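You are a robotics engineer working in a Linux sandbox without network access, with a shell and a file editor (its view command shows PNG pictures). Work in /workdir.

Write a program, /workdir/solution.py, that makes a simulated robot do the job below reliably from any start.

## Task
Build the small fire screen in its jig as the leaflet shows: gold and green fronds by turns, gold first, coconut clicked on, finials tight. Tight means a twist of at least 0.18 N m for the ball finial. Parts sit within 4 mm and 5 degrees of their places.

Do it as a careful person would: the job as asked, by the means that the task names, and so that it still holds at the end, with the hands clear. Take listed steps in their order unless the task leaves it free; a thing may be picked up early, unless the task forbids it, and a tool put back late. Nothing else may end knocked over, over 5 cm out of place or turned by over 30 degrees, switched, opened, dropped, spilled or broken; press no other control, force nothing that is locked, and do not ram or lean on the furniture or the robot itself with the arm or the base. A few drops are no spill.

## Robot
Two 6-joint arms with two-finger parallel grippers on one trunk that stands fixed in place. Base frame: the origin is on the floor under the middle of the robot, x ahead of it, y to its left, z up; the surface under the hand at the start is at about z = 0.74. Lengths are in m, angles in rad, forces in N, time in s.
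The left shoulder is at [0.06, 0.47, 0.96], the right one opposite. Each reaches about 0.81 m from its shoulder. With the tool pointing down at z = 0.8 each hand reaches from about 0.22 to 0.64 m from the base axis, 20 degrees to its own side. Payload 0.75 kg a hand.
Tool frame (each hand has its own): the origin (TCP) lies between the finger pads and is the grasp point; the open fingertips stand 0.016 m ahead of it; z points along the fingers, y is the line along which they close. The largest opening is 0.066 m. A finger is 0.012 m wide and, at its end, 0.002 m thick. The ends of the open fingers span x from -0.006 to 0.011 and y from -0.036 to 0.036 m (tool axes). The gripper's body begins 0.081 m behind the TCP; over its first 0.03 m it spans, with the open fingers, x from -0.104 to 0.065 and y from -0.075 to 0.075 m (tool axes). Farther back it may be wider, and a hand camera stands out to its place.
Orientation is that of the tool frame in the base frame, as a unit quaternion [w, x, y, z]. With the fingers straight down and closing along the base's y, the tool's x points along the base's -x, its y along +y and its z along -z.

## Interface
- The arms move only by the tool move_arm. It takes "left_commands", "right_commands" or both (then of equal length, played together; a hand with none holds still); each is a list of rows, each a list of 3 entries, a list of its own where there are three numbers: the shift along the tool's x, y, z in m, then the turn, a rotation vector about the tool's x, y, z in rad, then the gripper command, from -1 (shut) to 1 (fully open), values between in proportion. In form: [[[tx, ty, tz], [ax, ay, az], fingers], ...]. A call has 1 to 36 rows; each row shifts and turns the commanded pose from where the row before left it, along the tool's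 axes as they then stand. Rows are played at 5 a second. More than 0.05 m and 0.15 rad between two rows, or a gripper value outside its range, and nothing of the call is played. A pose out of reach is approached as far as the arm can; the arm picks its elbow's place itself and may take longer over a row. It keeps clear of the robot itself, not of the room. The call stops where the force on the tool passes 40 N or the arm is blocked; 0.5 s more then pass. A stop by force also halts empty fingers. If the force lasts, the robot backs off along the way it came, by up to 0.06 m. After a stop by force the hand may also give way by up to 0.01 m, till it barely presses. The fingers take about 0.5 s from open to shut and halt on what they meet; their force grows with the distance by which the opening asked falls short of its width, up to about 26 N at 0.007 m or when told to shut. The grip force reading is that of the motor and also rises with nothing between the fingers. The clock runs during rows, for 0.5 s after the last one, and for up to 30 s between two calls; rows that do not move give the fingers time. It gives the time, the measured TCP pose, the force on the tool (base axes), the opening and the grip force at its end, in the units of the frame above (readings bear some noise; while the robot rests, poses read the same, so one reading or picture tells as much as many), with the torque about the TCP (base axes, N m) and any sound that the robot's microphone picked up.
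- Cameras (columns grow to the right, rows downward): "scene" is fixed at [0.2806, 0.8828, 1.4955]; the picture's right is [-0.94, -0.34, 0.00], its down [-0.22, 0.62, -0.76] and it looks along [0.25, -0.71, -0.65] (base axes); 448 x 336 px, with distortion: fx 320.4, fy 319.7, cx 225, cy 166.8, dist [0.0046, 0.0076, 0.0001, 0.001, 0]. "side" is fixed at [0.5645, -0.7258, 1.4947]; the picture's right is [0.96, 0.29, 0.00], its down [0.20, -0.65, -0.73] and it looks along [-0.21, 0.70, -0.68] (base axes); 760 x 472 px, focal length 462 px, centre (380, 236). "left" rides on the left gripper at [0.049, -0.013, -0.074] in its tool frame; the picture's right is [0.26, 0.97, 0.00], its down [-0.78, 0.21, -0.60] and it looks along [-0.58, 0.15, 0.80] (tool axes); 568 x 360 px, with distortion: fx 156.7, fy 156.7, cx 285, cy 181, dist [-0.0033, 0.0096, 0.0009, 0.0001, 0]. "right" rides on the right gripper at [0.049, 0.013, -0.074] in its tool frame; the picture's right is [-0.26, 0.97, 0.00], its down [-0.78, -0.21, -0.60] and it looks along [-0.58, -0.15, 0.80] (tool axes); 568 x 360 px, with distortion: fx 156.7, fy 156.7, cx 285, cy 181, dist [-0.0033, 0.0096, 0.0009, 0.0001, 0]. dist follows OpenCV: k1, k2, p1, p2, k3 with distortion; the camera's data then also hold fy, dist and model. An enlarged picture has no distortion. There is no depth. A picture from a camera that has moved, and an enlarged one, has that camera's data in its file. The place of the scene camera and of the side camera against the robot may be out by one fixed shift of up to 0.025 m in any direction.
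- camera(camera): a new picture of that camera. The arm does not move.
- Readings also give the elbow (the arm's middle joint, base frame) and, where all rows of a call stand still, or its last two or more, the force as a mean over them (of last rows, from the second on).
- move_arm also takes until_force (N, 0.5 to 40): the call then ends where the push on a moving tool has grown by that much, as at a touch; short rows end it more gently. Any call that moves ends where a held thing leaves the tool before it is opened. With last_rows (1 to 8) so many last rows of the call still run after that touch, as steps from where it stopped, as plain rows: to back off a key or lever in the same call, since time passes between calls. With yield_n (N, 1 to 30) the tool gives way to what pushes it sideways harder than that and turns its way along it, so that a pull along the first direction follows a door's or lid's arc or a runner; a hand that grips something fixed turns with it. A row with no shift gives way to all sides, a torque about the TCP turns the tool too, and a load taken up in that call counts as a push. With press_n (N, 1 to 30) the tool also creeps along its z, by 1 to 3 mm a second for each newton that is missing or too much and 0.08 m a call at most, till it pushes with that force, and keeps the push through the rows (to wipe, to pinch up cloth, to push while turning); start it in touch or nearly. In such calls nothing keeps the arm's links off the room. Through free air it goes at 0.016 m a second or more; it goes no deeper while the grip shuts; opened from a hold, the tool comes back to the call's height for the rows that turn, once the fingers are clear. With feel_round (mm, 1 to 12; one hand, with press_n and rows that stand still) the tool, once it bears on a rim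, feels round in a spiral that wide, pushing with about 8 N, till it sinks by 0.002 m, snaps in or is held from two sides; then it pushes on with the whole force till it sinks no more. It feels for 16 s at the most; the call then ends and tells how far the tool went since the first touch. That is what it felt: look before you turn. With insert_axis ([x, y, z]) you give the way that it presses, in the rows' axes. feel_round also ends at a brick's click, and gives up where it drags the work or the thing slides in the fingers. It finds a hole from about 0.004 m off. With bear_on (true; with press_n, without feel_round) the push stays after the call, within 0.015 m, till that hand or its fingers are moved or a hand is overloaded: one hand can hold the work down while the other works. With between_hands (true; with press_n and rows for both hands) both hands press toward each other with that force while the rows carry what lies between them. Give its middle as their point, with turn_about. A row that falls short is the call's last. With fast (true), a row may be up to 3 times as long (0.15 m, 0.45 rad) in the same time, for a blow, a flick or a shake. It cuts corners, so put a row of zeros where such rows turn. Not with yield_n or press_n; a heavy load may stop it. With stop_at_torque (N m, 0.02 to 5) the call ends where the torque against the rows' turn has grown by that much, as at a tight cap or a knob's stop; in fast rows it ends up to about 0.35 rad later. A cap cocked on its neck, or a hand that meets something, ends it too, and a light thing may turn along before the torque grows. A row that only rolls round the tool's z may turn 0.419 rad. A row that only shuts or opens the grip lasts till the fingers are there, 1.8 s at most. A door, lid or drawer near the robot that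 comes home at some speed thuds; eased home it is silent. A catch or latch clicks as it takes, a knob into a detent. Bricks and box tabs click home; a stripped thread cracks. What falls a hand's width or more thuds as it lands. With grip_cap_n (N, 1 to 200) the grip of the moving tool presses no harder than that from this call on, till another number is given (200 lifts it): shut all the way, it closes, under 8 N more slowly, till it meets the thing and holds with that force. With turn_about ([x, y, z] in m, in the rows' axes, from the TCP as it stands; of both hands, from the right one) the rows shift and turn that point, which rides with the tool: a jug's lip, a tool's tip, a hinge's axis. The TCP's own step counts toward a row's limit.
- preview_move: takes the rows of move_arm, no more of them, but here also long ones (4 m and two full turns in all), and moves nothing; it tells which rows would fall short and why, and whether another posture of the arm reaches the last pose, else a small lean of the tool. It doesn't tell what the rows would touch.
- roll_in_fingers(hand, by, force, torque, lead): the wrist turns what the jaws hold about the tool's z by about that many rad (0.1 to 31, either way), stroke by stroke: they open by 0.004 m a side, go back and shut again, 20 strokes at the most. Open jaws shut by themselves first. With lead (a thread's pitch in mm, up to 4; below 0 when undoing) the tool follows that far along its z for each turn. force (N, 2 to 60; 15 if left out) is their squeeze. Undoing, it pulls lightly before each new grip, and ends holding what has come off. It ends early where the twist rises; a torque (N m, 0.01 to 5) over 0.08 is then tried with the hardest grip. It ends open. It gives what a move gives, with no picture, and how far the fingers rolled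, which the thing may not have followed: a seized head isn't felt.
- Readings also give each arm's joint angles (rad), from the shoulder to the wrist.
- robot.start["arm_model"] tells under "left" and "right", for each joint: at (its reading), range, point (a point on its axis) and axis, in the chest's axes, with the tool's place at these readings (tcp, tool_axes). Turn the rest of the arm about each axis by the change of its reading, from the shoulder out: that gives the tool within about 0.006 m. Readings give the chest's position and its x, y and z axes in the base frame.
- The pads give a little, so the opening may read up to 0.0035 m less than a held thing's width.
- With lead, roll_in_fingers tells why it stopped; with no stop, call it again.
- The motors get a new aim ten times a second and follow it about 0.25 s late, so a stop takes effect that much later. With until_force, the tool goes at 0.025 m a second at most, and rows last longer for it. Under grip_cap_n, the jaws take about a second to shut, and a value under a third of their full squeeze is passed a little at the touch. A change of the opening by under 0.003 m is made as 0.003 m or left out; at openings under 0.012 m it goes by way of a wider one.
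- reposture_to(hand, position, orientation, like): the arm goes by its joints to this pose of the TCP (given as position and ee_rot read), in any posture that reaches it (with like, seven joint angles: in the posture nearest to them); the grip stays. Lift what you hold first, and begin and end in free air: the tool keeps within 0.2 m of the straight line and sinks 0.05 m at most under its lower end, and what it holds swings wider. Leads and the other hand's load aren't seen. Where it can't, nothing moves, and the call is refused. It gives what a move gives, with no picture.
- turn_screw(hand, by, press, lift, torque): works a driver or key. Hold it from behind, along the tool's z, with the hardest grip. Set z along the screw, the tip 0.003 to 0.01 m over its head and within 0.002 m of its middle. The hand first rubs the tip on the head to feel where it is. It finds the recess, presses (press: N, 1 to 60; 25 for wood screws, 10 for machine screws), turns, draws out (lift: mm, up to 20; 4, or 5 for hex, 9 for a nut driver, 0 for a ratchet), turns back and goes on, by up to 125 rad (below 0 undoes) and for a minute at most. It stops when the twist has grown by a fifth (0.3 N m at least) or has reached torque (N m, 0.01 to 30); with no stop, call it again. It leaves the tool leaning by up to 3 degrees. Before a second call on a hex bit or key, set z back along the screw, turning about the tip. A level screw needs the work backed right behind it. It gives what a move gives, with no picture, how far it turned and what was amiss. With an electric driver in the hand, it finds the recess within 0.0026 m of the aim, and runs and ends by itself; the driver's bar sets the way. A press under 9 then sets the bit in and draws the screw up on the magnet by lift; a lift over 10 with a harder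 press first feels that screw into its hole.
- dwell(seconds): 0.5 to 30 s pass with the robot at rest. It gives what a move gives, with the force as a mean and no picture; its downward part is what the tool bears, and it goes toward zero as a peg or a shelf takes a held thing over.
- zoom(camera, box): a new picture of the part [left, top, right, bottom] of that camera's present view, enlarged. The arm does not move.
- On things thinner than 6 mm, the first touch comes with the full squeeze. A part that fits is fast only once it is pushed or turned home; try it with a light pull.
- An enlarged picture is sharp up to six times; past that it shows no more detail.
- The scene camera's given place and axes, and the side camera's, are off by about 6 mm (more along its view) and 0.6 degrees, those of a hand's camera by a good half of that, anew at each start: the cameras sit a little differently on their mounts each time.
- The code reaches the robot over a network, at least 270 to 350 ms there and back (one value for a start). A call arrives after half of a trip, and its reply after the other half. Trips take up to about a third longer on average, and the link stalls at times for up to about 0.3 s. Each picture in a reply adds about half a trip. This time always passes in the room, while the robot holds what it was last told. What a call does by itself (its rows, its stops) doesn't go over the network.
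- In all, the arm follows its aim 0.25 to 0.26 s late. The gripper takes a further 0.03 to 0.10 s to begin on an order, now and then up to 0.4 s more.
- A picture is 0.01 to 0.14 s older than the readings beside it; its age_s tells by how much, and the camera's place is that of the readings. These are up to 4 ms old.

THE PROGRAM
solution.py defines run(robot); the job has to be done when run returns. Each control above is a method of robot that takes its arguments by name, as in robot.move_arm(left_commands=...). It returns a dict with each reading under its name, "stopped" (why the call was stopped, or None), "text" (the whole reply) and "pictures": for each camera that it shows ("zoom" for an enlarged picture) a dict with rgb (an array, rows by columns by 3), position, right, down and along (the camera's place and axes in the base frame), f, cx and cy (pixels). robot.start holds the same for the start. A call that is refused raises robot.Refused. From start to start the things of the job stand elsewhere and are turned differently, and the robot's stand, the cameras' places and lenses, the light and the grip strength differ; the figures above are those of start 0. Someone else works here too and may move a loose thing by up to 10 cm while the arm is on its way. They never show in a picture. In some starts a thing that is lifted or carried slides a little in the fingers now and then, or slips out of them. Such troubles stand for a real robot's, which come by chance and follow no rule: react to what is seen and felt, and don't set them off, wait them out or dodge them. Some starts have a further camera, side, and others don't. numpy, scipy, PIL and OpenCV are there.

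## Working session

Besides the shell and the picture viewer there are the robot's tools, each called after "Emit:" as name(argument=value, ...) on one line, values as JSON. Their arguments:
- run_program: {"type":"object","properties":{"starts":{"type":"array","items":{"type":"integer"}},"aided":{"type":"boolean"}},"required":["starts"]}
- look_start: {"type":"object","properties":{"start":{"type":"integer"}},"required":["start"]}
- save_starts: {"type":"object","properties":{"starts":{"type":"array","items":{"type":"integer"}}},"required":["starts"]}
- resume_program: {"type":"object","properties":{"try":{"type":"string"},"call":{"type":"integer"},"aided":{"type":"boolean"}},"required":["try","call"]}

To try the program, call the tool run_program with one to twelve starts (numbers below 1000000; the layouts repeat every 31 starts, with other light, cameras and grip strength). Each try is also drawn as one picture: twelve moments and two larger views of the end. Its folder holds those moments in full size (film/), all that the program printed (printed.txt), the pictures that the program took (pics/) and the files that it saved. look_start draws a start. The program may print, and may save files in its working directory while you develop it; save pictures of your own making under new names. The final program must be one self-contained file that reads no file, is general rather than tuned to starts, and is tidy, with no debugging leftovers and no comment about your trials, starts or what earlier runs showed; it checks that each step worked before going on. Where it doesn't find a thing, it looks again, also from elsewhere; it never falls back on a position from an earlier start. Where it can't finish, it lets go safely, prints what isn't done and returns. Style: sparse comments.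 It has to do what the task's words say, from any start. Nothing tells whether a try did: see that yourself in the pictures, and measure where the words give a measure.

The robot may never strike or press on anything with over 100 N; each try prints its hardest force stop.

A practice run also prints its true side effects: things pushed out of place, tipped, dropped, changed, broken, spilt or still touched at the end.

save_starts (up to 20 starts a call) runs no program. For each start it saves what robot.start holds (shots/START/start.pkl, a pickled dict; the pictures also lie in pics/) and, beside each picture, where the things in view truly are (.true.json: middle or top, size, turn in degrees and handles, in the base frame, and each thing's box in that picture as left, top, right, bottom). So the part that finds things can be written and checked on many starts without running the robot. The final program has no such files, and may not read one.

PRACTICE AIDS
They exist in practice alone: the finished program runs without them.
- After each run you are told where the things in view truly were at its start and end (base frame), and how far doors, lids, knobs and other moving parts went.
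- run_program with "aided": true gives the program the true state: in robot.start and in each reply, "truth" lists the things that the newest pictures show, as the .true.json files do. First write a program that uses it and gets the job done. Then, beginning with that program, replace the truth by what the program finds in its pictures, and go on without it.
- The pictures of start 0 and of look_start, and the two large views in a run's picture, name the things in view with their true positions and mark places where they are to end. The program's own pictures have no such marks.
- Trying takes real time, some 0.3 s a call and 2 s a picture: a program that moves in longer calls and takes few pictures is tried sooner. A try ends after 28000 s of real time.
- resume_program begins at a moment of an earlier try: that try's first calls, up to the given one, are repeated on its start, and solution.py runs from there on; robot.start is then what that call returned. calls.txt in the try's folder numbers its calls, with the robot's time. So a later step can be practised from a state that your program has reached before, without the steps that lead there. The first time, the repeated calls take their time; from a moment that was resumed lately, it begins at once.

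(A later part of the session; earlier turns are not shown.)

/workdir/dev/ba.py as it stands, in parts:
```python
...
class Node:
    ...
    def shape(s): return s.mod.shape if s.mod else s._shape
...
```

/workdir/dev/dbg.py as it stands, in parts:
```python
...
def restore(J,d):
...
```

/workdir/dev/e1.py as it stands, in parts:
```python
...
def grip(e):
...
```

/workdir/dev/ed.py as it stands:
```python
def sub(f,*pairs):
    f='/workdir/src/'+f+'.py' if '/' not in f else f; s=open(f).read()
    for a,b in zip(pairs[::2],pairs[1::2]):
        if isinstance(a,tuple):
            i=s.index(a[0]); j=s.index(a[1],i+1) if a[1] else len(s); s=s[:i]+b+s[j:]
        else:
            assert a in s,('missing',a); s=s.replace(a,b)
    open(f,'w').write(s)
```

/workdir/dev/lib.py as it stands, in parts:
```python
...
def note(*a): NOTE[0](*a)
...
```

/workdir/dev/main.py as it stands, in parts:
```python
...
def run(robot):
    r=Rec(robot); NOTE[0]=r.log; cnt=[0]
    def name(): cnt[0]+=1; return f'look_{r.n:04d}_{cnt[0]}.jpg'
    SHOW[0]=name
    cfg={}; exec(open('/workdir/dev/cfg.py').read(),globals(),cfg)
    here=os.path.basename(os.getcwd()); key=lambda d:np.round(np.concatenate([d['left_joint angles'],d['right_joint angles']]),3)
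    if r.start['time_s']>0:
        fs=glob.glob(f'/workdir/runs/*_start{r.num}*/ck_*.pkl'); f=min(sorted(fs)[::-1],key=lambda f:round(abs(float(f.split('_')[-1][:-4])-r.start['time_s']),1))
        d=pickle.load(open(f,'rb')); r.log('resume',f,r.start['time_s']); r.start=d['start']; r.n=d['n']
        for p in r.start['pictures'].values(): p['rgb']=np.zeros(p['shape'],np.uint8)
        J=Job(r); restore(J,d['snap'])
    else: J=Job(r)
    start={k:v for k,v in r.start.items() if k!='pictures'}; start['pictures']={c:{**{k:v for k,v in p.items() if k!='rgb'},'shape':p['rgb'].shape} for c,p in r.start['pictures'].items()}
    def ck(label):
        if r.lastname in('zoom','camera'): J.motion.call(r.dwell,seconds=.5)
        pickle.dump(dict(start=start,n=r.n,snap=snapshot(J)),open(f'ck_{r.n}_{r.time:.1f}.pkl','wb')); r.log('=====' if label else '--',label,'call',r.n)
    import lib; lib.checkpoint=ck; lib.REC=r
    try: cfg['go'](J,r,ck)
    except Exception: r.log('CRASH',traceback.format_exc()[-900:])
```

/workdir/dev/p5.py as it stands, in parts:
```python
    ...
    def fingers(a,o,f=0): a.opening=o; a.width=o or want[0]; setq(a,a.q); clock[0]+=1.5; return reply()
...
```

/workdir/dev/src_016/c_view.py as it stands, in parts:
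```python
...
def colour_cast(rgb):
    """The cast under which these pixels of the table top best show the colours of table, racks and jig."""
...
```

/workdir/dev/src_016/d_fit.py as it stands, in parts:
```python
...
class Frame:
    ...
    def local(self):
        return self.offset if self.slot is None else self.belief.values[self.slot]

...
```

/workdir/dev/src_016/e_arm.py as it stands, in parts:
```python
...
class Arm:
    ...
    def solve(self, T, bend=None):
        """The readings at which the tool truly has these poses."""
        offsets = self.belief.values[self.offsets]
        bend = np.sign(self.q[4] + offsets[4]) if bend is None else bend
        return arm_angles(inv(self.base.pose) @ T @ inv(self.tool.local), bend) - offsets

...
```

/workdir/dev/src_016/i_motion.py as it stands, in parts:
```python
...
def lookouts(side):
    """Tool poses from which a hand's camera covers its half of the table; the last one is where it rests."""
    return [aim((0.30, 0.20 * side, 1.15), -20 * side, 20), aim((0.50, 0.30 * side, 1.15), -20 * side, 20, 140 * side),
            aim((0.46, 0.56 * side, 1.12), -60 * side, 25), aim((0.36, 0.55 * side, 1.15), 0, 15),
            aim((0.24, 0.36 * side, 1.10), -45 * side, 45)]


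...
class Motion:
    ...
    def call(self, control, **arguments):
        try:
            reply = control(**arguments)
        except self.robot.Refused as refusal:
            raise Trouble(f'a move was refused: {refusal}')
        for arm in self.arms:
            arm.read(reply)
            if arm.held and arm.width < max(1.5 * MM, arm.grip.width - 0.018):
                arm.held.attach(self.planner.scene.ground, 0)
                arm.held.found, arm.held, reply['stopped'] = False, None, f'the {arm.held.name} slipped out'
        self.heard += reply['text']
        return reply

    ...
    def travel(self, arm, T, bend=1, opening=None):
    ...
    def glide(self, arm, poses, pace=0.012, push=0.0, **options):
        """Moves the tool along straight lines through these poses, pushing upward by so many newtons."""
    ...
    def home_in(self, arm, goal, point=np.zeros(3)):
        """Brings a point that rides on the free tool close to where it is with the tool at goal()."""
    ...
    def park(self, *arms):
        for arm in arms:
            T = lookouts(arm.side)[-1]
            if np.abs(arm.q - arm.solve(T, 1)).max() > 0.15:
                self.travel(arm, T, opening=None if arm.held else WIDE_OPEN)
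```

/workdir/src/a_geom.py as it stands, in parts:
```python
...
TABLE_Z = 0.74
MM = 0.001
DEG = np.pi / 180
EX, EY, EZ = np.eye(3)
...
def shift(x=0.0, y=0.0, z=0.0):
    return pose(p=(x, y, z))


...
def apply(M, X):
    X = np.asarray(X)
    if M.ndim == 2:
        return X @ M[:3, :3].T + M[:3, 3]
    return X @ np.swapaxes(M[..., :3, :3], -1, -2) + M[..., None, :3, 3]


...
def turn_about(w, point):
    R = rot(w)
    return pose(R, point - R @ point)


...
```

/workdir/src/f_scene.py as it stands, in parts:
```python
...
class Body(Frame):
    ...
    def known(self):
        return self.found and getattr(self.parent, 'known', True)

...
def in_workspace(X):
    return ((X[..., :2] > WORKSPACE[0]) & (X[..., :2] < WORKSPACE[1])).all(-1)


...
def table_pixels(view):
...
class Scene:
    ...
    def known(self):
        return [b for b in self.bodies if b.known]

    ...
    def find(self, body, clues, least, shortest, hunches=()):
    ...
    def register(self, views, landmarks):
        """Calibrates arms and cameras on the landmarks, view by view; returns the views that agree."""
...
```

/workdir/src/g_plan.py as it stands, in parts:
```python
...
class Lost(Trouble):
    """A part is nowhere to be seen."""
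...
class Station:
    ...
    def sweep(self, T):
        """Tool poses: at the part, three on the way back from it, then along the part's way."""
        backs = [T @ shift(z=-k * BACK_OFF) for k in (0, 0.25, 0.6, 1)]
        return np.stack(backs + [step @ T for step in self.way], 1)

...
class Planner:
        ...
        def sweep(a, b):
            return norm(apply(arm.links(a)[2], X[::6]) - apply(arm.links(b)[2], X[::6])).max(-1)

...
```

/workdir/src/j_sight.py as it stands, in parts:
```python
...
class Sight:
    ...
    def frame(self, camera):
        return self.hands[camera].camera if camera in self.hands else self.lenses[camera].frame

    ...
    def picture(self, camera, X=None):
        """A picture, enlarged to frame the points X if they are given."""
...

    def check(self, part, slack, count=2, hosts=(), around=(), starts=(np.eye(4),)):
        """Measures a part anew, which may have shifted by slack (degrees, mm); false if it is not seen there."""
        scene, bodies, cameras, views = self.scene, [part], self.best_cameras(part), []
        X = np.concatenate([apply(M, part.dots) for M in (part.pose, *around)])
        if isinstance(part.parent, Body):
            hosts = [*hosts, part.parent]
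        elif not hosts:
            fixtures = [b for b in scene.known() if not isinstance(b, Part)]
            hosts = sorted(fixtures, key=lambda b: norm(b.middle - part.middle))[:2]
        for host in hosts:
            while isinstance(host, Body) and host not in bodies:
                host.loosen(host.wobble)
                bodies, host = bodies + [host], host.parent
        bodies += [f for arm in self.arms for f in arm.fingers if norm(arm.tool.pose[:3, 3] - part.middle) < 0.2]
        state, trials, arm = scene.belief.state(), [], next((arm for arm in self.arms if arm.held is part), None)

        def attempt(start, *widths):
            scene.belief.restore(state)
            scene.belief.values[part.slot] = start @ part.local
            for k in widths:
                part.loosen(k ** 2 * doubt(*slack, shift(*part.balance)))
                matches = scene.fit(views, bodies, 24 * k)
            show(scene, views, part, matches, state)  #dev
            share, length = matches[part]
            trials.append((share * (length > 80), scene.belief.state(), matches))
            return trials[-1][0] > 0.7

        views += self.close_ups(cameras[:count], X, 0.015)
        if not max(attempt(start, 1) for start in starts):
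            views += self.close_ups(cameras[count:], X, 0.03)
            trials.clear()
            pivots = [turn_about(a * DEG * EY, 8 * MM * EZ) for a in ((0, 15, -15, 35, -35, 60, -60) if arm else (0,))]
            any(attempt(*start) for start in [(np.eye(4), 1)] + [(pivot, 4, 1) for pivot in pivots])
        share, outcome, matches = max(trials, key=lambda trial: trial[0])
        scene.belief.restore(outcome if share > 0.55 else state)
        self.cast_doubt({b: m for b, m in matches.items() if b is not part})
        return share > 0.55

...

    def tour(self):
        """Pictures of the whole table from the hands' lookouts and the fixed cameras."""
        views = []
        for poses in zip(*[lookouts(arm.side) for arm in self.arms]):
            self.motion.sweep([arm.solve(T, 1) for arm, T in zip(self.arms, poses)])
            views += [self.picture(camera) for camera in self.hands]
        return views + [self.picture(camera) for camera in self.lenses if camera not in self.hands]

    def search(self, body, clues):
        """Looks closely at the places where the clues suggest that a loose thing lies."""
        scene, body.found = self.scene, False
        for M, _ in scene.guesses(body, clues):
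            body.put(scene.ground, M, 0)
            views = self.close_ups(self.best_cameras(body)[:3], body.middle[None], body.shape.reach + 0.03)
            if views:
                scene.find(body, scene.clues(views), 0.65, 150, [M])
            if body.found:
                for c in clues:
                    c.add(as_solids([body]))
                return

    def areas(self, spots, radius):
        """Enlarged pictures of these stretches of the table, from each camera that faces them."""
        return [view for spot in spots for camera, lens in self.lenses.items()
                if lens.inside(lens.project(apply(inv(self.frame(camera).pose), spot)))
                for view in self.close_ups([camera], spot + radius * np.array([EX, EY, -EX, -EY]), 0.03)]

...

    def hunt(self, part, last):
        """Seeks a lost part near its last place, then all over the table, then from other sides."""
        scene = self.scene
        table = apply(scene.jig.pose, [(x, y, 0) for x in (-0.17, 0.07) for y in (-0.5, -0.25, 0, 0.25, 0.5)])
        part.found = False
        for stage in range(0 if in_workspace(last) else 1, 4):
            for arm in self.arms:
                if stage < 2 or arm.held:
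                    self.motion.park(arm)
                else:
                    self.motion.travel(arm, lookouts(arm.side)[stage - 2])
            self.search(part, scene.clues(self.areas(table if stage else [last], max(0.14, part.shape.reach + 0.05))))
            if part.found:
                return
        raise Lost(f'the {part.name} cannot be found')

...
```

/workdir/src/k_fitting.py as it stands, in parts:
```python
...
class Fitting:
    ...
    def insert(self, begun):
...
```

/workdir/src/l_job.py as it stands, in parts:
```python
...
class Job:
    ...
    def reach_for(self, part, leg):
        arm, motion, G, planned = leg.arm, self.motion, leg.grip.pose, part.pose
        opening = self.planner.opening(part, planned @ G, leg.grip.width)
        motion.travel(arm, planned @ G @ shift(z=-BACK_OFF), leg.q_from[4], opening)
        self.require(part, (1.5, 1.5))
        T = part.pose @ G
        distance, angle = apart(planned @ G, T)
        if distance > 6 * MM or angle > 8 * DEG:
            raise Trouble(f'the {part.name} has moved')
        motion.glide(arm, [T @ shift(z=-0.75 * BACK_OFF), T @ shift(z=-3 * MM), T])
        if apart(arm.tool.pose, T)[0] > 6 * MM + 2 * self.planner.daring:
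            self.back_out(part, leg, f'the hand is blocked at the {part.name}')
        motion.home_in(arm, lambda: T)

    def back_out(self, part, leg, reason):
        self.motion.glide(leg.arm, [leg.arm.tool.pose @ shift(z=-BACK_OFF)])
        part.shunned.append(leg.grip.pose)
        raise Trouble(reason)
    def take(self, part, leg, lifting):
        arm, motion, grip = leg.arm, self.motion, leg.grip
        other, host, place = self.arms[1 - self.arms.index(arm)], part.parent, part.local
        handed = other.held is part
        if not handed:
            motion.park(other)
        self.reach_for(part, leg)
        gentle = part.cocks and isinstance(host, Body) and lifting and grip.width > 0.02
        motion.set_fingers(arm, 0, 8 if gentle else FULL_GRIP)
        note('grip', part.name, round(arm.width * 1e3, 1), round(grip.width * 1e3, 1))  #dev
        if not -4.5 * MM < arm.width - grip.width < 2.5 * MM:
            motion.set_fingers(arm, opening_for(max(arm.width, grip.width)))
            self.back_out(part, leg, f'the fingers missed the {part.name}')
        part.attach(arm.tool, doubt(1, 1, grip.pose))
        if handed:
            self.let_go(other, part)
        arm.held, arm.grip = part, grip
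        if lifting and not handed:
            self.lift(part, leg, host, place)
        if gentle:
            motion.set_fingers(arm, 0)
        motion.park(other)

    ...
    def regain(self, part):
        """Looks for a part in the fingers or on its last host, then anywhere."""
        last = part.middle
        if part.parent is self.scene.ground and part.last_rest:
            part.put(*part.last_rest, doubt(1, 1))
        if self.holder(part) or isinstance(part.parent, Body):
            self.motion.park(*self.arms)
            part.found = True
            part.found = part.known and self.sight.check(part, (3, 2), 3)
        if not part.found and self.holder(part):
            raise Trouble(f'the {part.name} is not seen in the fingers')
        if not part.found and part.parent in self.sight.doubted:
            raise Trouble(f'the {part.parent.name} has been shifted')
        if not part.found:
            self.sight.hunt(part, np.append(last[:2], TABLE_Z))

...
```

```bash
cd /workdir; cat > /tmp/e.py <<'EOF'
import sys
sys.path.insert(0,'/workdir/dev')
from ed import sub
sub('l_job',
"""        motion.home_in(arm, lambda: T)

    def back_out""",
"""        motion.home_in(arm, lambda: T)
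        if not leg.grip.firm:
            motion.glide(arm, [shift(z=-6 * MM) @ T])  # till the fingertips touch what the part lies on

    def back_out""",
"""        if not -4.5 * MM < arm.width - grip.width < 2.5 * MM:
""",
"""        least, most = (grip.width - 4.5 * MM, grip.width + 2.5 * MM) if grip.firm else (3 * MM, grip.width + 5 * MM)
        if not least < arm.width < most:
""",
"""            self.sight.hunt(part, np.append(last[:2], TABLE_Z))""",
"""            self.sight.hunt(part, [np.append(last[:2], TABLE_Z)] * bool(in_workspace(last)))""")
sub('i_motion', "max(1.5 * MM, arm.grip.width - 0.018)", "max(1.5 * MM, arm.grip.firm * (arm.grip.width - 0.017))")
sub('j_sight',
"""        state, trials, arm = scene.belief.state(), [], next((arm for arm in self.arms if arm.held is part), None)
""",
"""        state, trials, pivots = scene.belief.state(), [], self.pivots(part)
""",
"""            pivots = [turn_about(a * DEG * EY, 8 * MM * EZ) for a in ((0, 15, -15, 35, -35, 60, -60) if arm else (0,))]
""", "",
"""    def check(self, part, slack""",
"""    def pivots(self, part):
        \"\"\"Turns by which a part may have swung in the fingers, beginning with none.\"\"\"
        axes = [axis for arm in self.arms if arm.held is part for axis in [EY] + [part.local[:3, 0]] * (not arm.grip.firm)]
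        return [np.eye(4)] + [turn_about(a * DEG * axis, 8 * MM * EZ) for a in (15, -15, 35, -35, 60, -60) for axis in axes]

    def check(self, part, slack""",
("    def tour(self):", "    def search("),
"""    def tour(self, offset):
        \"\"\"Pictures of the whole table from the hands' lookouts, shifted sideways by offset, and from the fixed cameras.\"\"\"
        views = []
        for poses in zip(*[lookouts(arm.side) for arm in self.arms]):
            self.motion.sweep([arm.solve(shift(y=arm.side * offset) @ T, 1) for arm, T in zip(self.arms, poses)])
            views += [self.picture(camera) for camera in self.hands]
        return views + [self.picture(camera) for camera in self.lenses if camera not in self.hands]

""",
("    def hunt(self, part, last):", None),
"""    def hunt(self, part, likely=()):
        \"\"\"Seeks a lost part at the likely spots, then all over the table, then from other sides.\"\"\"
        scene, part.found = self.scene, False
        table = apply(scene.jig.pose, [(x, y, 0) for x in (-0.17, 0.07) for y in (-0.5, -0.25, 0, 0.25, 0.5)])
        for stage in range(0 if likely else 1, 4):
            for arm in self.arms:
                if stage < 2 or arm.held:
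                    self.motion.park(arm)
                else:
                    self.motion.travel(arm, lookouts(arm.side)[stage - 2])
            self.search(part, scene.clues(self.areas(table if stage else likely, max(0.14, part.shape.reach + 0.05))))
            if part.found:
                return
        raise Lost(f'the {part.name} cannot be found')

    def calibrate(self, views):
        \"\"\"Takes each camera's colour cast from the table, and the hands' cameras' mounts from the fingers.\"\"\"
        for camera, lens in self.lenses.items():
            own = [view for view in views if view.camera == camera]
            lens.cast = colour_cast(np.concatenate([table_pixels(view) for view in own]))
            for view in own:
                view.cast = lens.cast
            for view in own[:3] if camera in self.hands else ():
                self.scene.fit([view], [f for f in view.robot if f.parent is view.frame.parent and f.shape in FINGERS])

    def find_fixtures(self):
        \"\"\"Tours the table till jig and racks are found; returns the last tour's clues.\"\"\"
        scene = self.scene
        fixtures = [b for b in scene.bodies if not isinstance(b, Part)]
        for offset in (0, 0.03, -0.03):
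            views = self.tour(offset)
            self.calibrate(views)
            scene.register(views, fixtures[:2])
            clues = scene.clues(views)
            for body in fixtures:
                if not body.found:
                    scene.find(body, clues, 0.35 if body.name == 'easel' else 0.55, 500)
            if all(body.found or body.name == 'easel' for body in fixtures):
                break
        if not scene.jig.found:
            raise Lost('the jig cannot be found')
        return clues

    def survey(self):
        \"\"\"Calibrates cameras and arms, and finds everything on the table.\"\"\"
        scene = self.scene
        self.motion.sweep([arm.q - (0, 0.25, 0, 0, 0, 0) for arm in self.arms], 1)
        clues = self.find_fixtures()
        state = scene.belief.state()
        matches = scene.fit([c.view for c in clues], scene.known(), shrink=0.1)
        scene.belief.restore(state)
        note('survey', {b.name: round(float(m[0]), 2) for b, m in matches.items()})  #dev
        parts = [b for b in scene.bodies if isinstance(b, Part)]
        for part in parts:
            part.found = part.known and matches[part][0] > 0.3
        for part in parts:
            if not part.found:
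                self.search(part, clues)
        for part in parts:
            if not part.found:
                with suppress(Lost):
                    self.hunt(part)
""")
EOF
python /tmp/e.py; cat dev/main.py; cat dev/cfg.py; cat dev/kin | head -20; sed -n 1,30p src/a_geom.py
```

```text
from lib import *
from rec import Rec
import traceback
def run(robot):
    r=Rec(robot); NOTE[0]=r.log; cnt=[0]
    def name(): cnt[0]+=1; return f'look_{r.n:04d}_{cnt[0]}.jpg'
    SHOW[0]=name
    cfg={}; exec(open('/workdir/dev/cfg.py').read(),globals(),cfg)
    here=os.path.basename(os.getcwd()); key=lambda d:np.round(np.concatenate([d['left_joint angles'],d['right_joint angles']]),3)
    if r.start['time_s']>0:
        fs=glob.glob(f'/workdir/runs/*_start{r.num}*/ck_*.pkl'); f=min(sorted(fs)[::-1],key=lambda f:round(abs(float(f.split('_')[-1][:-4])-r.start['time_s']),1))
        d=pickle.load(open(f,'rb')); r.log('resume',f,r.start['time_s']); r.start=d['start']; r.n=d['n']
        for p in r.start['pictures'].values(): p['rgb']=np.zeros(p['shape'],np.uint8)
        J=Job(r); restore(J,d['snap'])
    else: J=Job(r)
    start={k:v for k,v in r.start.items() if k!='pictures'}; start['pictures']={c:{**{k:v for k,v in p.items() if k!='rgb'},'shape':p['rgb'].shape} for c,p in r.start['pictures'].items()}
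    def ck(label):
        if r.lastname in('zoom','camera'): J.motion.call(r.dwell,seconds=.5)
        pickle.dump(dict(start=start,n=r.n,snap=snapshot(J)),open(f'ck_{r.n}_{r.time:.1f}.pkl','wb')); r.log('=====' if label else '--',label,'call',r.n)
    import lib; lib.checkpoint=ck; lib.REC=r
    try: cfg['go'](J,r,ck)
    except Exception: r.log('CRASH',traceback.format_exc()[-900:])
def go(J,r,ck):
    try: J.assemble() if J.scene.jig.found else J.build()
    except Trouble as t: r.log('TROUBLE',t)
    J.wind_up(); r.log('END',[s.name for s in J.seats if not s.part][:1])
#!/bin/bash
cd /workdir/dev; python p5.py ${A:-31 32 33 34 35 36} "$@" > /tmp/o1 2>&1 & python p5.py ${B:-37 38 39 40 41 42} "$@" >/tmp/o2 2>&1; wait; cat /tmp/o1 /tmp/o2 | tail -30
"""Builds the small fire screen in its jig with two arms, guided by shape models fitted to the pictures."""
import itertools
from collections import Counter, namedtuple
from contextlib import suppress
from functools import cached_property

import cv2
import numpy as np
from scipy.interpolate import CubicSpline
from scipy.sparse.csgraph import dijkstra
from scipy.spatial import ConvexHull, KDTree
from scipy.spatial.distance import cdist
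from scipy.spatial.transform import Rotation

TABLE_Z = 0.74
MM = 0.001
DEG = np.pi / 180
EX, EY, EZ = np.eye(3)
OTHER, TABLE, WOOD, DARK, STEEL, WHITE, COPPER, BRASS, BRONZE, GOLD, GREEN, ROBOT, MESH = range(13)


# ---------------------------------------------------------------- geometry

def norm(v):
    return np.sqrt(np.sum(np.square(v), axis=-1))


def unit(v):
    return np.asarray(v, float) / (norm(v)[..., None] + 1e-12)
```

```bash
cd /workdir; cat src/k_fitting.py
```

```text
# ---------------------------------------------------------------- fitting

HOVER = 3 * MM
SNUG, TIGHT = 0.12, 0.2  # N m
LEANS = np.arange(-4, 10.1, 0.25) * DEG


class Fitting:
    """Slides the part that an arm holds into its seat."""

    def __init__(self, job, seat, leg):
        self.job, self.motion, self.seat, self.arm, self.part = job, job.motion, seat, leg.arm, leg.arm.held
        self.hosts, self.bend = [host.part for host in seat.hosts], np.sign(leg.q_to[4])
        self.spin = pose(rz(yaw_of(inv(seat.pose()) @ leg.target)))

    @property
    def height(self):
        return self.seat.misfit(self.part.pose)[0]

    def tool_for(self, M):
        """The tool pose that gives the part this pose, leaning no more than reach and an overloaded shoulder demand."""
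        arm, height = self.arm, self.seat.misfit(M)[0]
        lead = self.part.lead(arm.grip, -4.5 * DEG * np.clip((self.seat.depth - height) / 0.012, 0, 1))
        T = pose(ry(-LEANS) @ M[:3, :3], M[:3, 3]) @ self.spin @ lead @ inv(self.part.local)
        q = arm.solve(T, self.bend)
        reserve = 1.5 * DEG * arm.overloaded(q[LEANS == 0]) * np.clip(height / self.seat.depth, 0, 1)
        rise = arm.overloaded(arm.q) * np.maximum(arm.q[1] - q[:, 1], 0)
        k = np.argmin(np.abs(LEANS - reserve) + 3 * rise + 3 * np.maximum(0.02 - leeway(q), 0))
        if LEANS[k]: note('    lean', round(LEANS[k] / DEG, 2), arm.overloaded(q[k]), q[k])  #dev
        return T[k]

    def tool_at(self, height):
        return self.tool_for(self.seat.pose(height))

    def look(self, slack, count=2, around=()):
        self.job.require(self.part, slack, count, self.hosts, around)

    def seated(self, within=None):
        note('  misfit', np.array(self.seat.misfit(self.part.pose)) / (MM, MM, DEG), miss(self.part.pose, self.seat.pose() @ self.spin))  #dev
        return self.seat.fits(self.part.pose, within)

    def engaged(self):
        """Whether the part would stay on its host if let go."""
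        return self.seated(self.seat.depth - 9 * MM)

    def partway(self):
        """Whether a part that has stalled is far enough in to be let go and gripped anew."""
        return self.seated(max(self.seat.depth / 2, self.seat.depth - 0.014))

    def run(self, begun):
        seat = self.seat
        seat.visits = seat.visits + 1 if begun else 1
        if not np.all(np.less(seat.misfit(self.part.pose), (seat.depth + 0.03, 0.02, 20 * DEG))):
            self.arrive()
        try:
            self.insert(begun)
        except Trouble:
            if not (self.arm.held and self.engaged()):
                self.withdraw()
                raise
        self.finish()

    def insert(self, begun):
        for attempt in range(3):
            if attempt or not begun:
                self.hover()
            if self.enter() or self.partway():
                return
            self.withdraw()
        raise Trouble(f'the {self.part.name} does not go in')

    def withdraw(self):
        for height in np.arange(self.height, self.seat.depth + HOVER, 7 * MM) if self.arm.held else ():
            self.motion.glide(self.arm, [self.tool_at(height + 7 * MM)], 0.005, push=3)

    def arrive(self):
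        seat, moves = self.seat, self.seat.approach()
        self.motion.travel(self.arm, self.tool_for(moves[-1] @ seat.pose()), self.bend)
        for stretch in [moves[2:-1], moves[:2]] if len(moves) > 1 else [moves[:0]]:
            self.look((1.5, 1), 3, [seat.pose() @ self.spin])
            if len(stretch):
                self.motion.glide(self.arm, [self.tool_for(move @ seat.pose()) for move in stretch[::-1]])
                self.arm.settle(0.35)

    def hover(self):
        arm, seat = self.arm, self.seat
        self.motion.glide(arm, [self.tool_at(seat.depth + k * HOVER) for k in (2, 1)])
        arm.settle(0.5)
        self.look((0.5, 0.3), 2, [seat.pose(seat.depth - 0.01) @ self.spin])
        self.motion.home_in(arm, lambda: self.tool_at(seat.depth + HOVER), self.part.local[:3, 3])

    def shake(self, force):
        keyed, M = len(self.seat.spins) == len(self.hosts) == 1, self.seat.pose(self.height - MM)
        shakes = [pose(rz(3 * DEG * np.sin(1.5 * a) * keyed), 1.5 * MM * rz(a) @ EX) for a in np.linspace(0, 4 * np.pi, 13)]
        self.motion.glide(self.arm, M @ np.array(shakes + [np.eye(4)]) @ inv(M) @ self.tool_for(M), 0.005, push=-force)

    def lower(self, level, slack):
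        """Lowers the part to this height, shaking it where it stalls; true if it is then seen within slack of it."""
        arm, depth, stalls = self.arm, self.seat.depth, 0
        for _ in range(14):
            before = self.height
            sunk = max(depth - before, 0)
            if stalls:
                self.shake(2 + 3 * stalls)
            else:
                T = self.tool_at(max(depth - 1.5 * sunk - 5 * MM, level))
                self.motion.glide(arm, [T], 0.005, push=-3 * (sunk > 2 * MM and level < 0.01))
            note('  level', stalls, round(self.height * 1e3, 1))  #dev
            stalls = stalls + 1 if before - self.height < min(3 * MM, 0.5 * (before - level)) else 0
            if self.height < level + MM + 2 * MM * stalls or stalls > 1:
                self.motion.glide(arm, [self.tool_at(self.height)])
                self.look((1.5, 1))
                if self.seated(level + slack + 0.7 * MM * stalls):
                    return True
                if stalls > 2 or self.height < level:
                    break
        return False

    def enter(self):
        return self.lower(0, (1.5 + 2 * self.part.cocks) * MM)

    def release(self):
        self.part.attach(self.hosts[0], doubt(1, 0.7))
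        self.arm.held, self.part.sunk, self.part.wobble = None, self.seat.depth, doubt(2 if self.part.cocks else 0.3, 0.15)

    def finish(self):
        self.release()
        self.job.let_go(self.arm, self.part)
        self.look((1 + 2 * self.part.cocks, 0.7))
        if not self.seated():
            raise Trouble(f'the {self.part.name} does not sit in its place')


class Clicking(Fitting):
    """Presses the coconut on, no harder than it takes to snap."""

    def __init__(self, job, seat, leg):
        super().__init__(job, seat, leg)
        self.hosts += [s.part for s in job.seats if 'frond' in s.name][-3:]

    def engaged(self):
        return 'snap' in self.motion.heard or 'click' in self.motion.heard

    def partway(self):
        return False

    def arrive(self):
        self.motion.heard = ''
        super().arrive()

    def enter(self):
        if not self.engaged() and self.lower(2 * MM, 1.5 * MM):
            for force in (10, 14, 18, 22, 26):
                if not self.engaged():
                    self.motion.glide(self.arm, [self.tool_at(self.height - 0.5 * MM)] * 2, push=-force)
            self.motion.glide(self.arm, [self.tool_at(self.height)])
        return self.engaged()

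    def release(self):
        super().release()
        self.part.put(self.hosts[0], self.seat.offset, doubt(0.5, 0.5))


def panel_lean(job):
    """Measures how far the panel's top edge lies behind the line between the uprights."""
    panel, top = job.seat('panel').part or job.loose('panel')[0], job.seat('plain rail')
    starts = [turn_about(a * DEG * EY, panel.local[:3, 3]) for a in (0, 1.5, -1.5, 3.2, -3.2)]
    job.require(panel, (0.7, 0.7), 3, [host.part for host in top.hosts], (), starts)
    lean = apply(inv(top.pose()) @ panel.pose, 0.2 * EZ)[0]
    note('  panel lean', round(lean * 1e3, 1))  #dev
    return lean


class Standing(Fitting):
    """Stands the panel against the near wall of its channel, where it leans least."""

    def tool_at(self, height):
        bias = np.interp(self.seat.depth - height, (0.004, 0.014), (0, -3.5 * MM))
        return self.tool_for(shift(bias) @ self.seat.pose(height))

    def enter(self):
        if self.height < 4 * MM:
            self.motion.glide(self.arm, [self.tool_at(5 * MM)], 0.003, push=2)
        return super().enter()

    def finish(self):
        self.release()
        self.job.let_go(self.arm, self.part)
        if abs(panel_lean(self.job)) > 6 * MM + self.job.planner.daring or not self.seated():
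            self.job.dare_more()
            raise Trouble('the panel does not stand straight')


class Capping(Fitting):
    """Lowers the top rail, swerving so that its channel catches the leaning panel."""
    lean = 0.0

    def partway(self):
        return self.height > 0.016 and self.engaged()

    def tool_at(self, height):
        swerve = self.lean * np.interp(height, (0.003, 0.009), (0, 1))
        aside = np.clip(swerve, -3.5 * MM, 3.5 * MM)
        roll = np.clip((aside - swerve) / 0.014, -9 * DEG, 9 * DEG)
        return self.tool_for(self.seat.pose(height) @ shift(aside) @ turn_about(roll * EY, 3 * MM * EZ))

    def enter(self):
        lean, self.lean = panel_lean(self.job), 0.0
        if abs(lean) > 9.5 * MM:
            self.job.seat('panel').part = None
            raise Trouble('the panel leans too far for the top rail')
        if not self.lower(0.019, 3 * MM):
            return False
        self.lean = lean
        self.motion.glide(self.arm, [self.tool_at(0.018)], 0.003)
        down = self.lower(0.007, 3 * MM) and self.lower(0, 1.5 * MM)
        self.lean = 0.0
        return down and abs(panel_lean(self.job)) < 5 * MM

    def finish(self):
        super().finish()
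        if abs(panel_lean(self.job)) > 5 * MM:
            raise Trouble('the top rail has missed the panel')


class Screwing(Fitting):
    """Sets a finial on its thread and turns it stroke by stroke, the hand circling about the upright's axis."""

    def arc(self, T):
        """The turns about the seat's axis that the hand can make from this pose, in clockwise order."""
        arm, M, angles = self.arm, self.seat.pose(), np.arange(120, -121, -6) * DEG
        poses = M @ pose(rz(angles)) @ inv(M) @ T
        q, solids = arm.solve(poses, self.bend), self.job.planner.solids(self.part)
        clear = hand_gap(solids, poses[:, None], np.full(len(q), opening_for(arm.grip.width)), 0.01)
        clear = np.minimum(clear, gap(solids, *arm_balls(*arm.links(q)[:2]), 0.01))
        free = leeway(arm.solve(np.array([poses, shift(z=0.02) @ poses, poses @ shift(z=-BACK_OFF)]), self.bend)).min(0)
        good = (free > 0.05) & (clear > 4 * MM) & (np.abs(np.gradient(q, axis=0)).max(1) < 0.4) | (angles == 0)
        stretch = np.cumsum(~good)
        return angles[good & (stretch == stretch[angles == 0])]

    def circle(self, angles, height):
        return self.seat.pose(height) @ pose(rz(angles)) @ self.grasp

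    def hover(self):
        self.grasp = self.spin @ inv(self.part.local)
        angles = self.arc(self.circle(0, 0))
        self.motion.glide(self.arm, self.circle(angles[angles >= 0][::-1], self.seat.depth + 3 * HOVER))
        self.spin = pose(rz(angles[0])) @ self.spin
        super().hover()

    def enter(self):
        if self.height > self.seat.depth + MM:
            self.motion.glide(self.arm, [self.tool_at(self.seat.depth - 4 * MM)], 0.005)
            self.shake(3)
            self.look((1.5, 1))
        return self.seated(self.seat.depth + MM)

    def stroke(self, angles, **options):
        """Turns the finial through these angles and goes back with open fingers; gives the twist, or None after a stop."""
        arm, motion = self.arm, self.motion
        if not arm.held:
            motion.home_in(arm, lambda: self.circle(angles[0], self.height))
            motion.set_fingers(arm, 0)
        try:
            reply = motion.glide(arm, self.circle(angles, self.height), push=-4, **options)
            note('stroke', len(angles) * 6 - 6, options, round(arm.width * 1e3, 1), reply[arm.name + '_gripper_force'], reply[arm.name + '_wrist_torque'][2], bool(reply['stopped']))  #dev
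        finally:
            if arm.held:
                self.release()
            motion.set_fingers(arm, opening_for(arm.grip.width))
        poses = self.circle(self.angles, self.height)
        motion.glide(arm, poses[norm(rotvec(inv(poses) @ arm.tool.pose)).argmin()::-1])
        arm.settle(0.35)
        return None if reply['stopped'] else reply[arm.name + '_wrist_torque'][2]

    def tighten(self):
        """Long strokes run the finial down. A stop makes the wrist spring back, so short strokes without one end the work."""
        idle, hard, short = [0.09], [], 0
        self.stroke(self.angles[self.angles <= 0], stop_at_torque=TIGHT)
        for k in range(int(45 * np.pi / max(np.ptp(self.angles), 1))):
            if k % 6 == 0:
                self.look((1, 1.5))
                if not self.seated(self.seat.depth + 2 * MM):
                    break
            twist = self.stroke(self.angles[:7]) if short else self.stroke(self.angles, stop_at_torque=SNUG + 0.03)
            excess = np.inf if twist is None else twist - np.median(idle)
            if excess < SNUG:
                idle, short = idle + [twist], max(short - 1, 0)
                continue
            hard, short = hard + [excess] * (short > 0), 2
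            if twist and (np.sum(np.greater(hard, TIGHT)) > 1 or len(hard) > 7):
                return True
        return False

    def finish(self):
        self.grasp = self.spin @ inv(self.part.local)
        self.angles = self.arc(self.circle(0, 0))
        tight = self.tighten()
        self.job.let_go(self.arm, self.part)
        self.look((1, 1.5))
        if not (tight and self.seated(4.5 * MM)):
            raise Trouble('the finial is not screwed down tight')


FITTINGS = {'coconut': Clicking, 'panel': Standing, 'plain rail': Capping, 'finial': Screwing}
```

```bash
cd /workdir; (dev/kin > /tmp/kin.out 2>&1 &) ; sleep 8; sed -n 30,300p src/a_geom.py
```

```text
def cross(a, b):
    a, b = np.asarray(a), np.asarray(b)
    return a[..., [1, 2, 0]] * b[..., [2, 0, 1]] - a[..., [2, 0, 1]] * b[..., [1, 2, 0]]


def wrap(a):
    return (a + np.pi) % (2 * np.pi) - np.pi


def rot(w):
    return cv2.Rodrigues(np.array(w, float))[0]


def rotvec(R):
    return Rotation.from_matrix(R[..., :3, :3]).as_rotvec()


def axis_rot(axis, a):
    a = np.asarray(a, float)
    i, j = (axis + 1) % 3, (axis + 2) % 3
    R = np.zeros(a.shape + (3, 3))
    R[..., axis, axis] = 1
    R[..., i, i] = R[..., j, j] = np.cos(a)
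    R[..., j, i] = np.sin(a)
    R[..., i, j] = -R[..., j, i]
    return R


def rx(a):
    return axis_rot(0, a)


def ry(a):
    return axis_rot(1, a)


def rz(a):
    return axis_rot(2, a)


def pose(R=np.eye(3), p=(0, 0, 0)):
    R, p = np.asarray(R), np.asarray(p)
    M = np.zeros(np.broadcast_shapes(R.shape[:-2], p.shape[:-1]) + (4, 4))
    M[..., :3, :3], M[..., :3, 3], M[..., 3, 3] = R, p, 1
    return M


def shift(x=0.0, y=0.0, z=0.0):
    return pose(p=(x, y, z))


def inv(M):
    Rt = np.swapaxes(M[..., :3, :3], -1, -2)
    return pose(Rt, -(Rt @ M[..., :3, 3:])[..., 0])


def apply(M, X):
    X = np.asarray(X)
    if M.ndim == 2:
        return X @ M[:3, :3].T + M[:3, 3]
    return X @ np.swapaxes(M[..., :3, :3], -1, -2) + M[..., None, :3, 3]


def square_up(R):
    u, _, vt = np.linalg.svd(R)
    return u @ vt


def turn_about(w, point):
    R = rot(w)
    return pose(R, point - R @ point)


def yaw_of(M):
    return np.arctan2(M[1, 0] - M[0, 1], M[0, 0] + M[1, 1])


def tilt_of(M):
    return np.arccos(np.clip(M[..., 2, 2], -1, 1))


def blend(A, B, t):
    return pose(rot(t * rotvec(B[:3, :3] @ A[:3, :3].T)) @ A[:3, :3], (1 - t) * A[:3, 3] + t * B[:3, 3])


# ---------------------------------------------------------------- shapes (given in mm)

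class Loft:
    """A solid spanned by rings of equally many corners; convex between neighbouring rings."""

    def __init__(self, rings, material, weight=1.0):
        self.rings, self.material, self.weight = np.array(rings, float), material, weight

    def at(self, x=0, y=0, z=0, R=np.eye(3)):
        return Loft(self.rings @ R.T + [x, y, z], self.material, self.weight)

    def normals(self):
        r = self.rings
        nxt, mid = np.roll(r, -1, 1), r.mean(1, keepdims=True)
        side = unit(cross(nxt[1:] - r[:-1], r[1:] - nxt[:-1]))
        cap = unit(cross(r - mid, nxt - mid).sum(1))
        sense = np.sign(np.sum(cap[1:] * np.diff(mid[:, 0], axis=0)))
        return side * sense, cap * sense

    def edges(self):
        r, (side, cap) = self.rings, self.normals()
        faces = np.concatenate([0 * side[:1] - cap[0], side, 0 * side[:1] + cap[-1]])
        along = np.stack([r[:-1], r[1:], np.roll(side, 1, 1), side], 2).reshape(-1, 4, 3)
        around = np.stack([r, np.roll(r, -1, 1), faces[:-1], faces[1:]], 2).reshape(-1, 4, 3)
        return np.concatenate([along, around])

    def facets(self):
        r = self.rings
        r = np.concatenate([0 * r[:1] + r[0].mean(0), r, 0 * r[:1] + r[-1].mean(0)]) * MM
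        nxt = np.roll(r, -1, 1)
        return np.stack([r[:-1], nxt[:-1], r[1:], nxt[:-1], nxt[1:], r[1:]], 2).reshape(-1, 3, 3)

    def cells(self):
        side, cap = self.normals()
        for i in range(len(side)):
            corners = self.rings[i:i + 2].reshape(-1, 3) * MM
            if np.ptp(corners @ cap[i]) > 0.05 * MM:
                n = np.concatenate([side[i], [-cap[i], cap[i + 1]]])
                yield np.column_stack([n, (corners @ n.T).max(0)]), corners, self.material


SIDES = 18


def ring(r, centre, n=SIDES):
    a = np.arange(n) * 2 * np.pi / n
    return 1.007 * r * np.column_stack([np.cos(a), np.sin(a), 0 * a]) + centre


def lathe(material, *profile, n=SIDES, weight=1.0):
    return Loft([ring(r, (0, 0, z), n) for r, z in profile], material, weight)


def rod(material, r, z0, z1, **options):
    return lathe(material, (r, z0), (r, z1), **options)


def spline(stations, count):
    return CubicSpline(np.linspace(0, 1, len(stations)), stations)(np.linspace(0, 1, count))


def bends(path):
    heading = np.gradient(path, axis=0)
    return rx(np.arctan2(-heading[:, 1], heading[:, 2]))


def tube(material, path, turns, radii, n=SIDES):
    return Loft([ring(r, 0, n) @ R.T + p for p, R, r in zip(path, turns, radii)], material)


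def square(material, *profile):
    return Loft([[(h, h, z), (-h, h, z), (-h, -h, z), (h, -h, z)] for h, z in profile], material)


def prism(material, axis, ends, outline, weight=1.0):
    return Loft([np.insert(np.array(outline, float), axis, e, axis=1) for e in ends], material, weight)


def box(material, x0, x1, y0, y1, z0, z1, weight=1.0):
    return prism(material, 2, (z0, z1), [(x0, y0), (x1, y0), (x1, y1), (x0, y1)], weight)


def slab(material, hx, hy, z0, z1, weight=1.0):
    return box(material, -hx, hx, -hy, hy, z0, z1, weight)


def mirrored(axis, *lofts):
    return [*lofts] + [s.at(R=np.diag(1 - 2 * np.eye(3)[axis])) for s in lofts]


class Shape:
    """Edges for fitting to pictures and convex cells for sight lines and clearances, in m."""

    def __init__(self, lofts):
        self.lofts = lofts
        edges = [s.edges() for s in lofts]
        counts = [len(e) for e in edges]
        e = np.concatenate(edges)
        self.a, self.b, self.n1, self.n2 = e[:, 0] * MM, e[:, 1] * MM, e[:, 2], e[:, 3]
        self.material = np.repeat([s.material for s in lofts], counts)
        self.weight = np.repeat([s.weight for s in lofts], counts)
        self.sharp = np.sum(self.n1 * self.n2, 1) < np.cos(50 * DEG)
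        self.d1, self.d2 = np.sum(self.n1 * self.a, 1), np.sum(self.n2 * self.a, 1)
        planes, corners, materials = zip(*[c for s in lofts for c in s.cells()])
        self.planes = np.array([p[np.arange(SIDES + 2) % len(p)] for p in planes])
        self.low, self.high = np.array([c.min(0) for c in corners]), np.array([c.max(0) for c in corners])
        self.centre = (self.low + self.high) / 2
        self.radius = np.array([norm(c - m).max() for c, m in zip(corners, self.centre)])
        self.cell_material = np.array(materials)
        self.corners = np.unique(np.concatenate(corners).round(7), axis=0)
        self.middle = (self.low.min(0) + self.high.max(0)) / 2
        self.half = (self.high.max(0) - self.low.min(0)) / 2
        self.reach = norm(self.corners - self.middle).max()

    def surface(self, count):
        """Points spread over the surface, and their materials."""
        facets = [s.facets() for s in self.lofts]
        f, rng = np.concatenate(facets), np.random.default_rng(0)
        area = np.cumsum(norm(cross(f[:, 1] - f[:, 0], f[:, 2] - f[:, 0])))
        i = np.searchsorted(area, (np.arange(count) + 0.5) / count * area[-1])
        materials = np.repeat([s.material for s in self.lofts], [len(k) for k in facets])
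        return np.sum(f[i] * rng.dirichlet(np.ones(3), count)[..., None], 1), materials[i]

    def outline(self, eye):
        """Edges that show from this point, and for each whether it borders on the background."""
        f1, f2 = self.n1 @ eye > self.d1, self.n2 @ eye > self.d2
        index = np.flatnonzero(((f1 != f2) | (f1 & self.sharp)) & (self.weight > 0))
        return index, (f1 != f2)[index]

    def cast(self, eye, rays, grow=0.0):
        """Distance along unit rays to the first hit, and the material there."""
        depth, material = np.full(len(rays), np.inf), np.zeros(len(rays), int)
        with np.errstate(divide='ignore', invalid='ignore'):
            t0, t1 = ((self.middle + s * (self.half + grow + 1e-4) - eye) / rays for s in (-1, 1))
            near = np.flatnonzero(np.maximum(np.minimum(t0, t1).max(1), 0) < np.maximum(t0, t1).min(1))
            to = self.centre - eye
            i, c = np.nonzero((rays[near] @ to.T) ** 2 > np.sum(to * to, 1) - (self.radius + 2 * abs(grow)) ** 2)
            if len(i) == 0:
                return depth, material
            i = near[i]
            rate = (self.planes[c, :, :3] @ rays[i, :, None])[..., 0]
            t = (self.planes[..., 3] + grow - self.planes[..., :3] @ eye)[c] / rate
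        enter = np.where(rate < 0, t, -np.inf).max(1)
        hit = np.flatnonzero((enter < np.where(rate >= 0, t, np.inf).min(1)) & (enter > 0))
        hit = hit[np.argsort(-enter[hit])]
        depth[i[hit]], material[i[hit]] = enter[hit], self.cell_material[c[hit]]
        return depth, material

    def distance(self, X, limit):
        """Roughly the signed distance of points from the solid, capped at limit."""
        limit = np.broadcast_to(limit, len(X))
        out = np.array(limit, float)
        near = np.flatnonzero((np.abs(X - self.middle) - self.half).max(1) < limit)
        Y = X[near]
        d2 = np.sum(Y * Y, 1)[:, None] - 2 * Y @ self.centre.T + np.sum(self.centre ** 2, 1)
        i, c = np.nonzero(d2 < (self.radius + limit[near, None]) ** 2)
        boxed = norm(np.maximum(np.maximum(self.low[c] - Y[i], Y[i] - self.high[c]), 0))
        keep = boxed < limit[near[i]]
        i, c, boxed = i[keep], c[keep], boxed[keep]
        d = ((self.planes[c, :, :3] @ Y[i, :, None])[..., 0] - self.planes[c, :, 3]).max(1)
        np.minimum.at(out, near[i], np.where(boxed > 0, np.maximum(d, boxed), d))
        return out


class Cover:
    """A few balls that cover a shape and stand out by at most excess(centre), each with the surface points in it."""

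    def __init__(self, shape, excess):
        X, rng = shape.surface(1200)[0], np.random.default_rng(0)
        neighbours = np.argsort(cdist(X, X), 1)
        centres = np.concatenate([X[::3], (X + X[neighbours[np.arange(len(X)), rng.integers(150, size=len(X))]]) / 2])
        self.grain = 0.6 * norm(X - X[neighbours[:, 1]]).mean()
        X = np.concatenate([X, np.linspace(shape.a[shape.sharp], shape.b[shape.sharp], 7).reshape(-1, 3)])
        radii = excess(centres) - shape.distance(centres, 0.01)
        covers, chosen, members = cdist(centres, X) < radii[:, None], [], []
        while covers.any():
            chosen.append(covers.sum(1).argmax())
            inside = covers[chosen[-1]]
            members.append(np.resize(rng.permutation(X[inside]), (40, 3)))
            X, covers = X[~inside], covers[:, ~inside]
        self.shape, self.centres, self.radii, self.members = shape, centres[chosen], radii[chosen], np.array(members)
```

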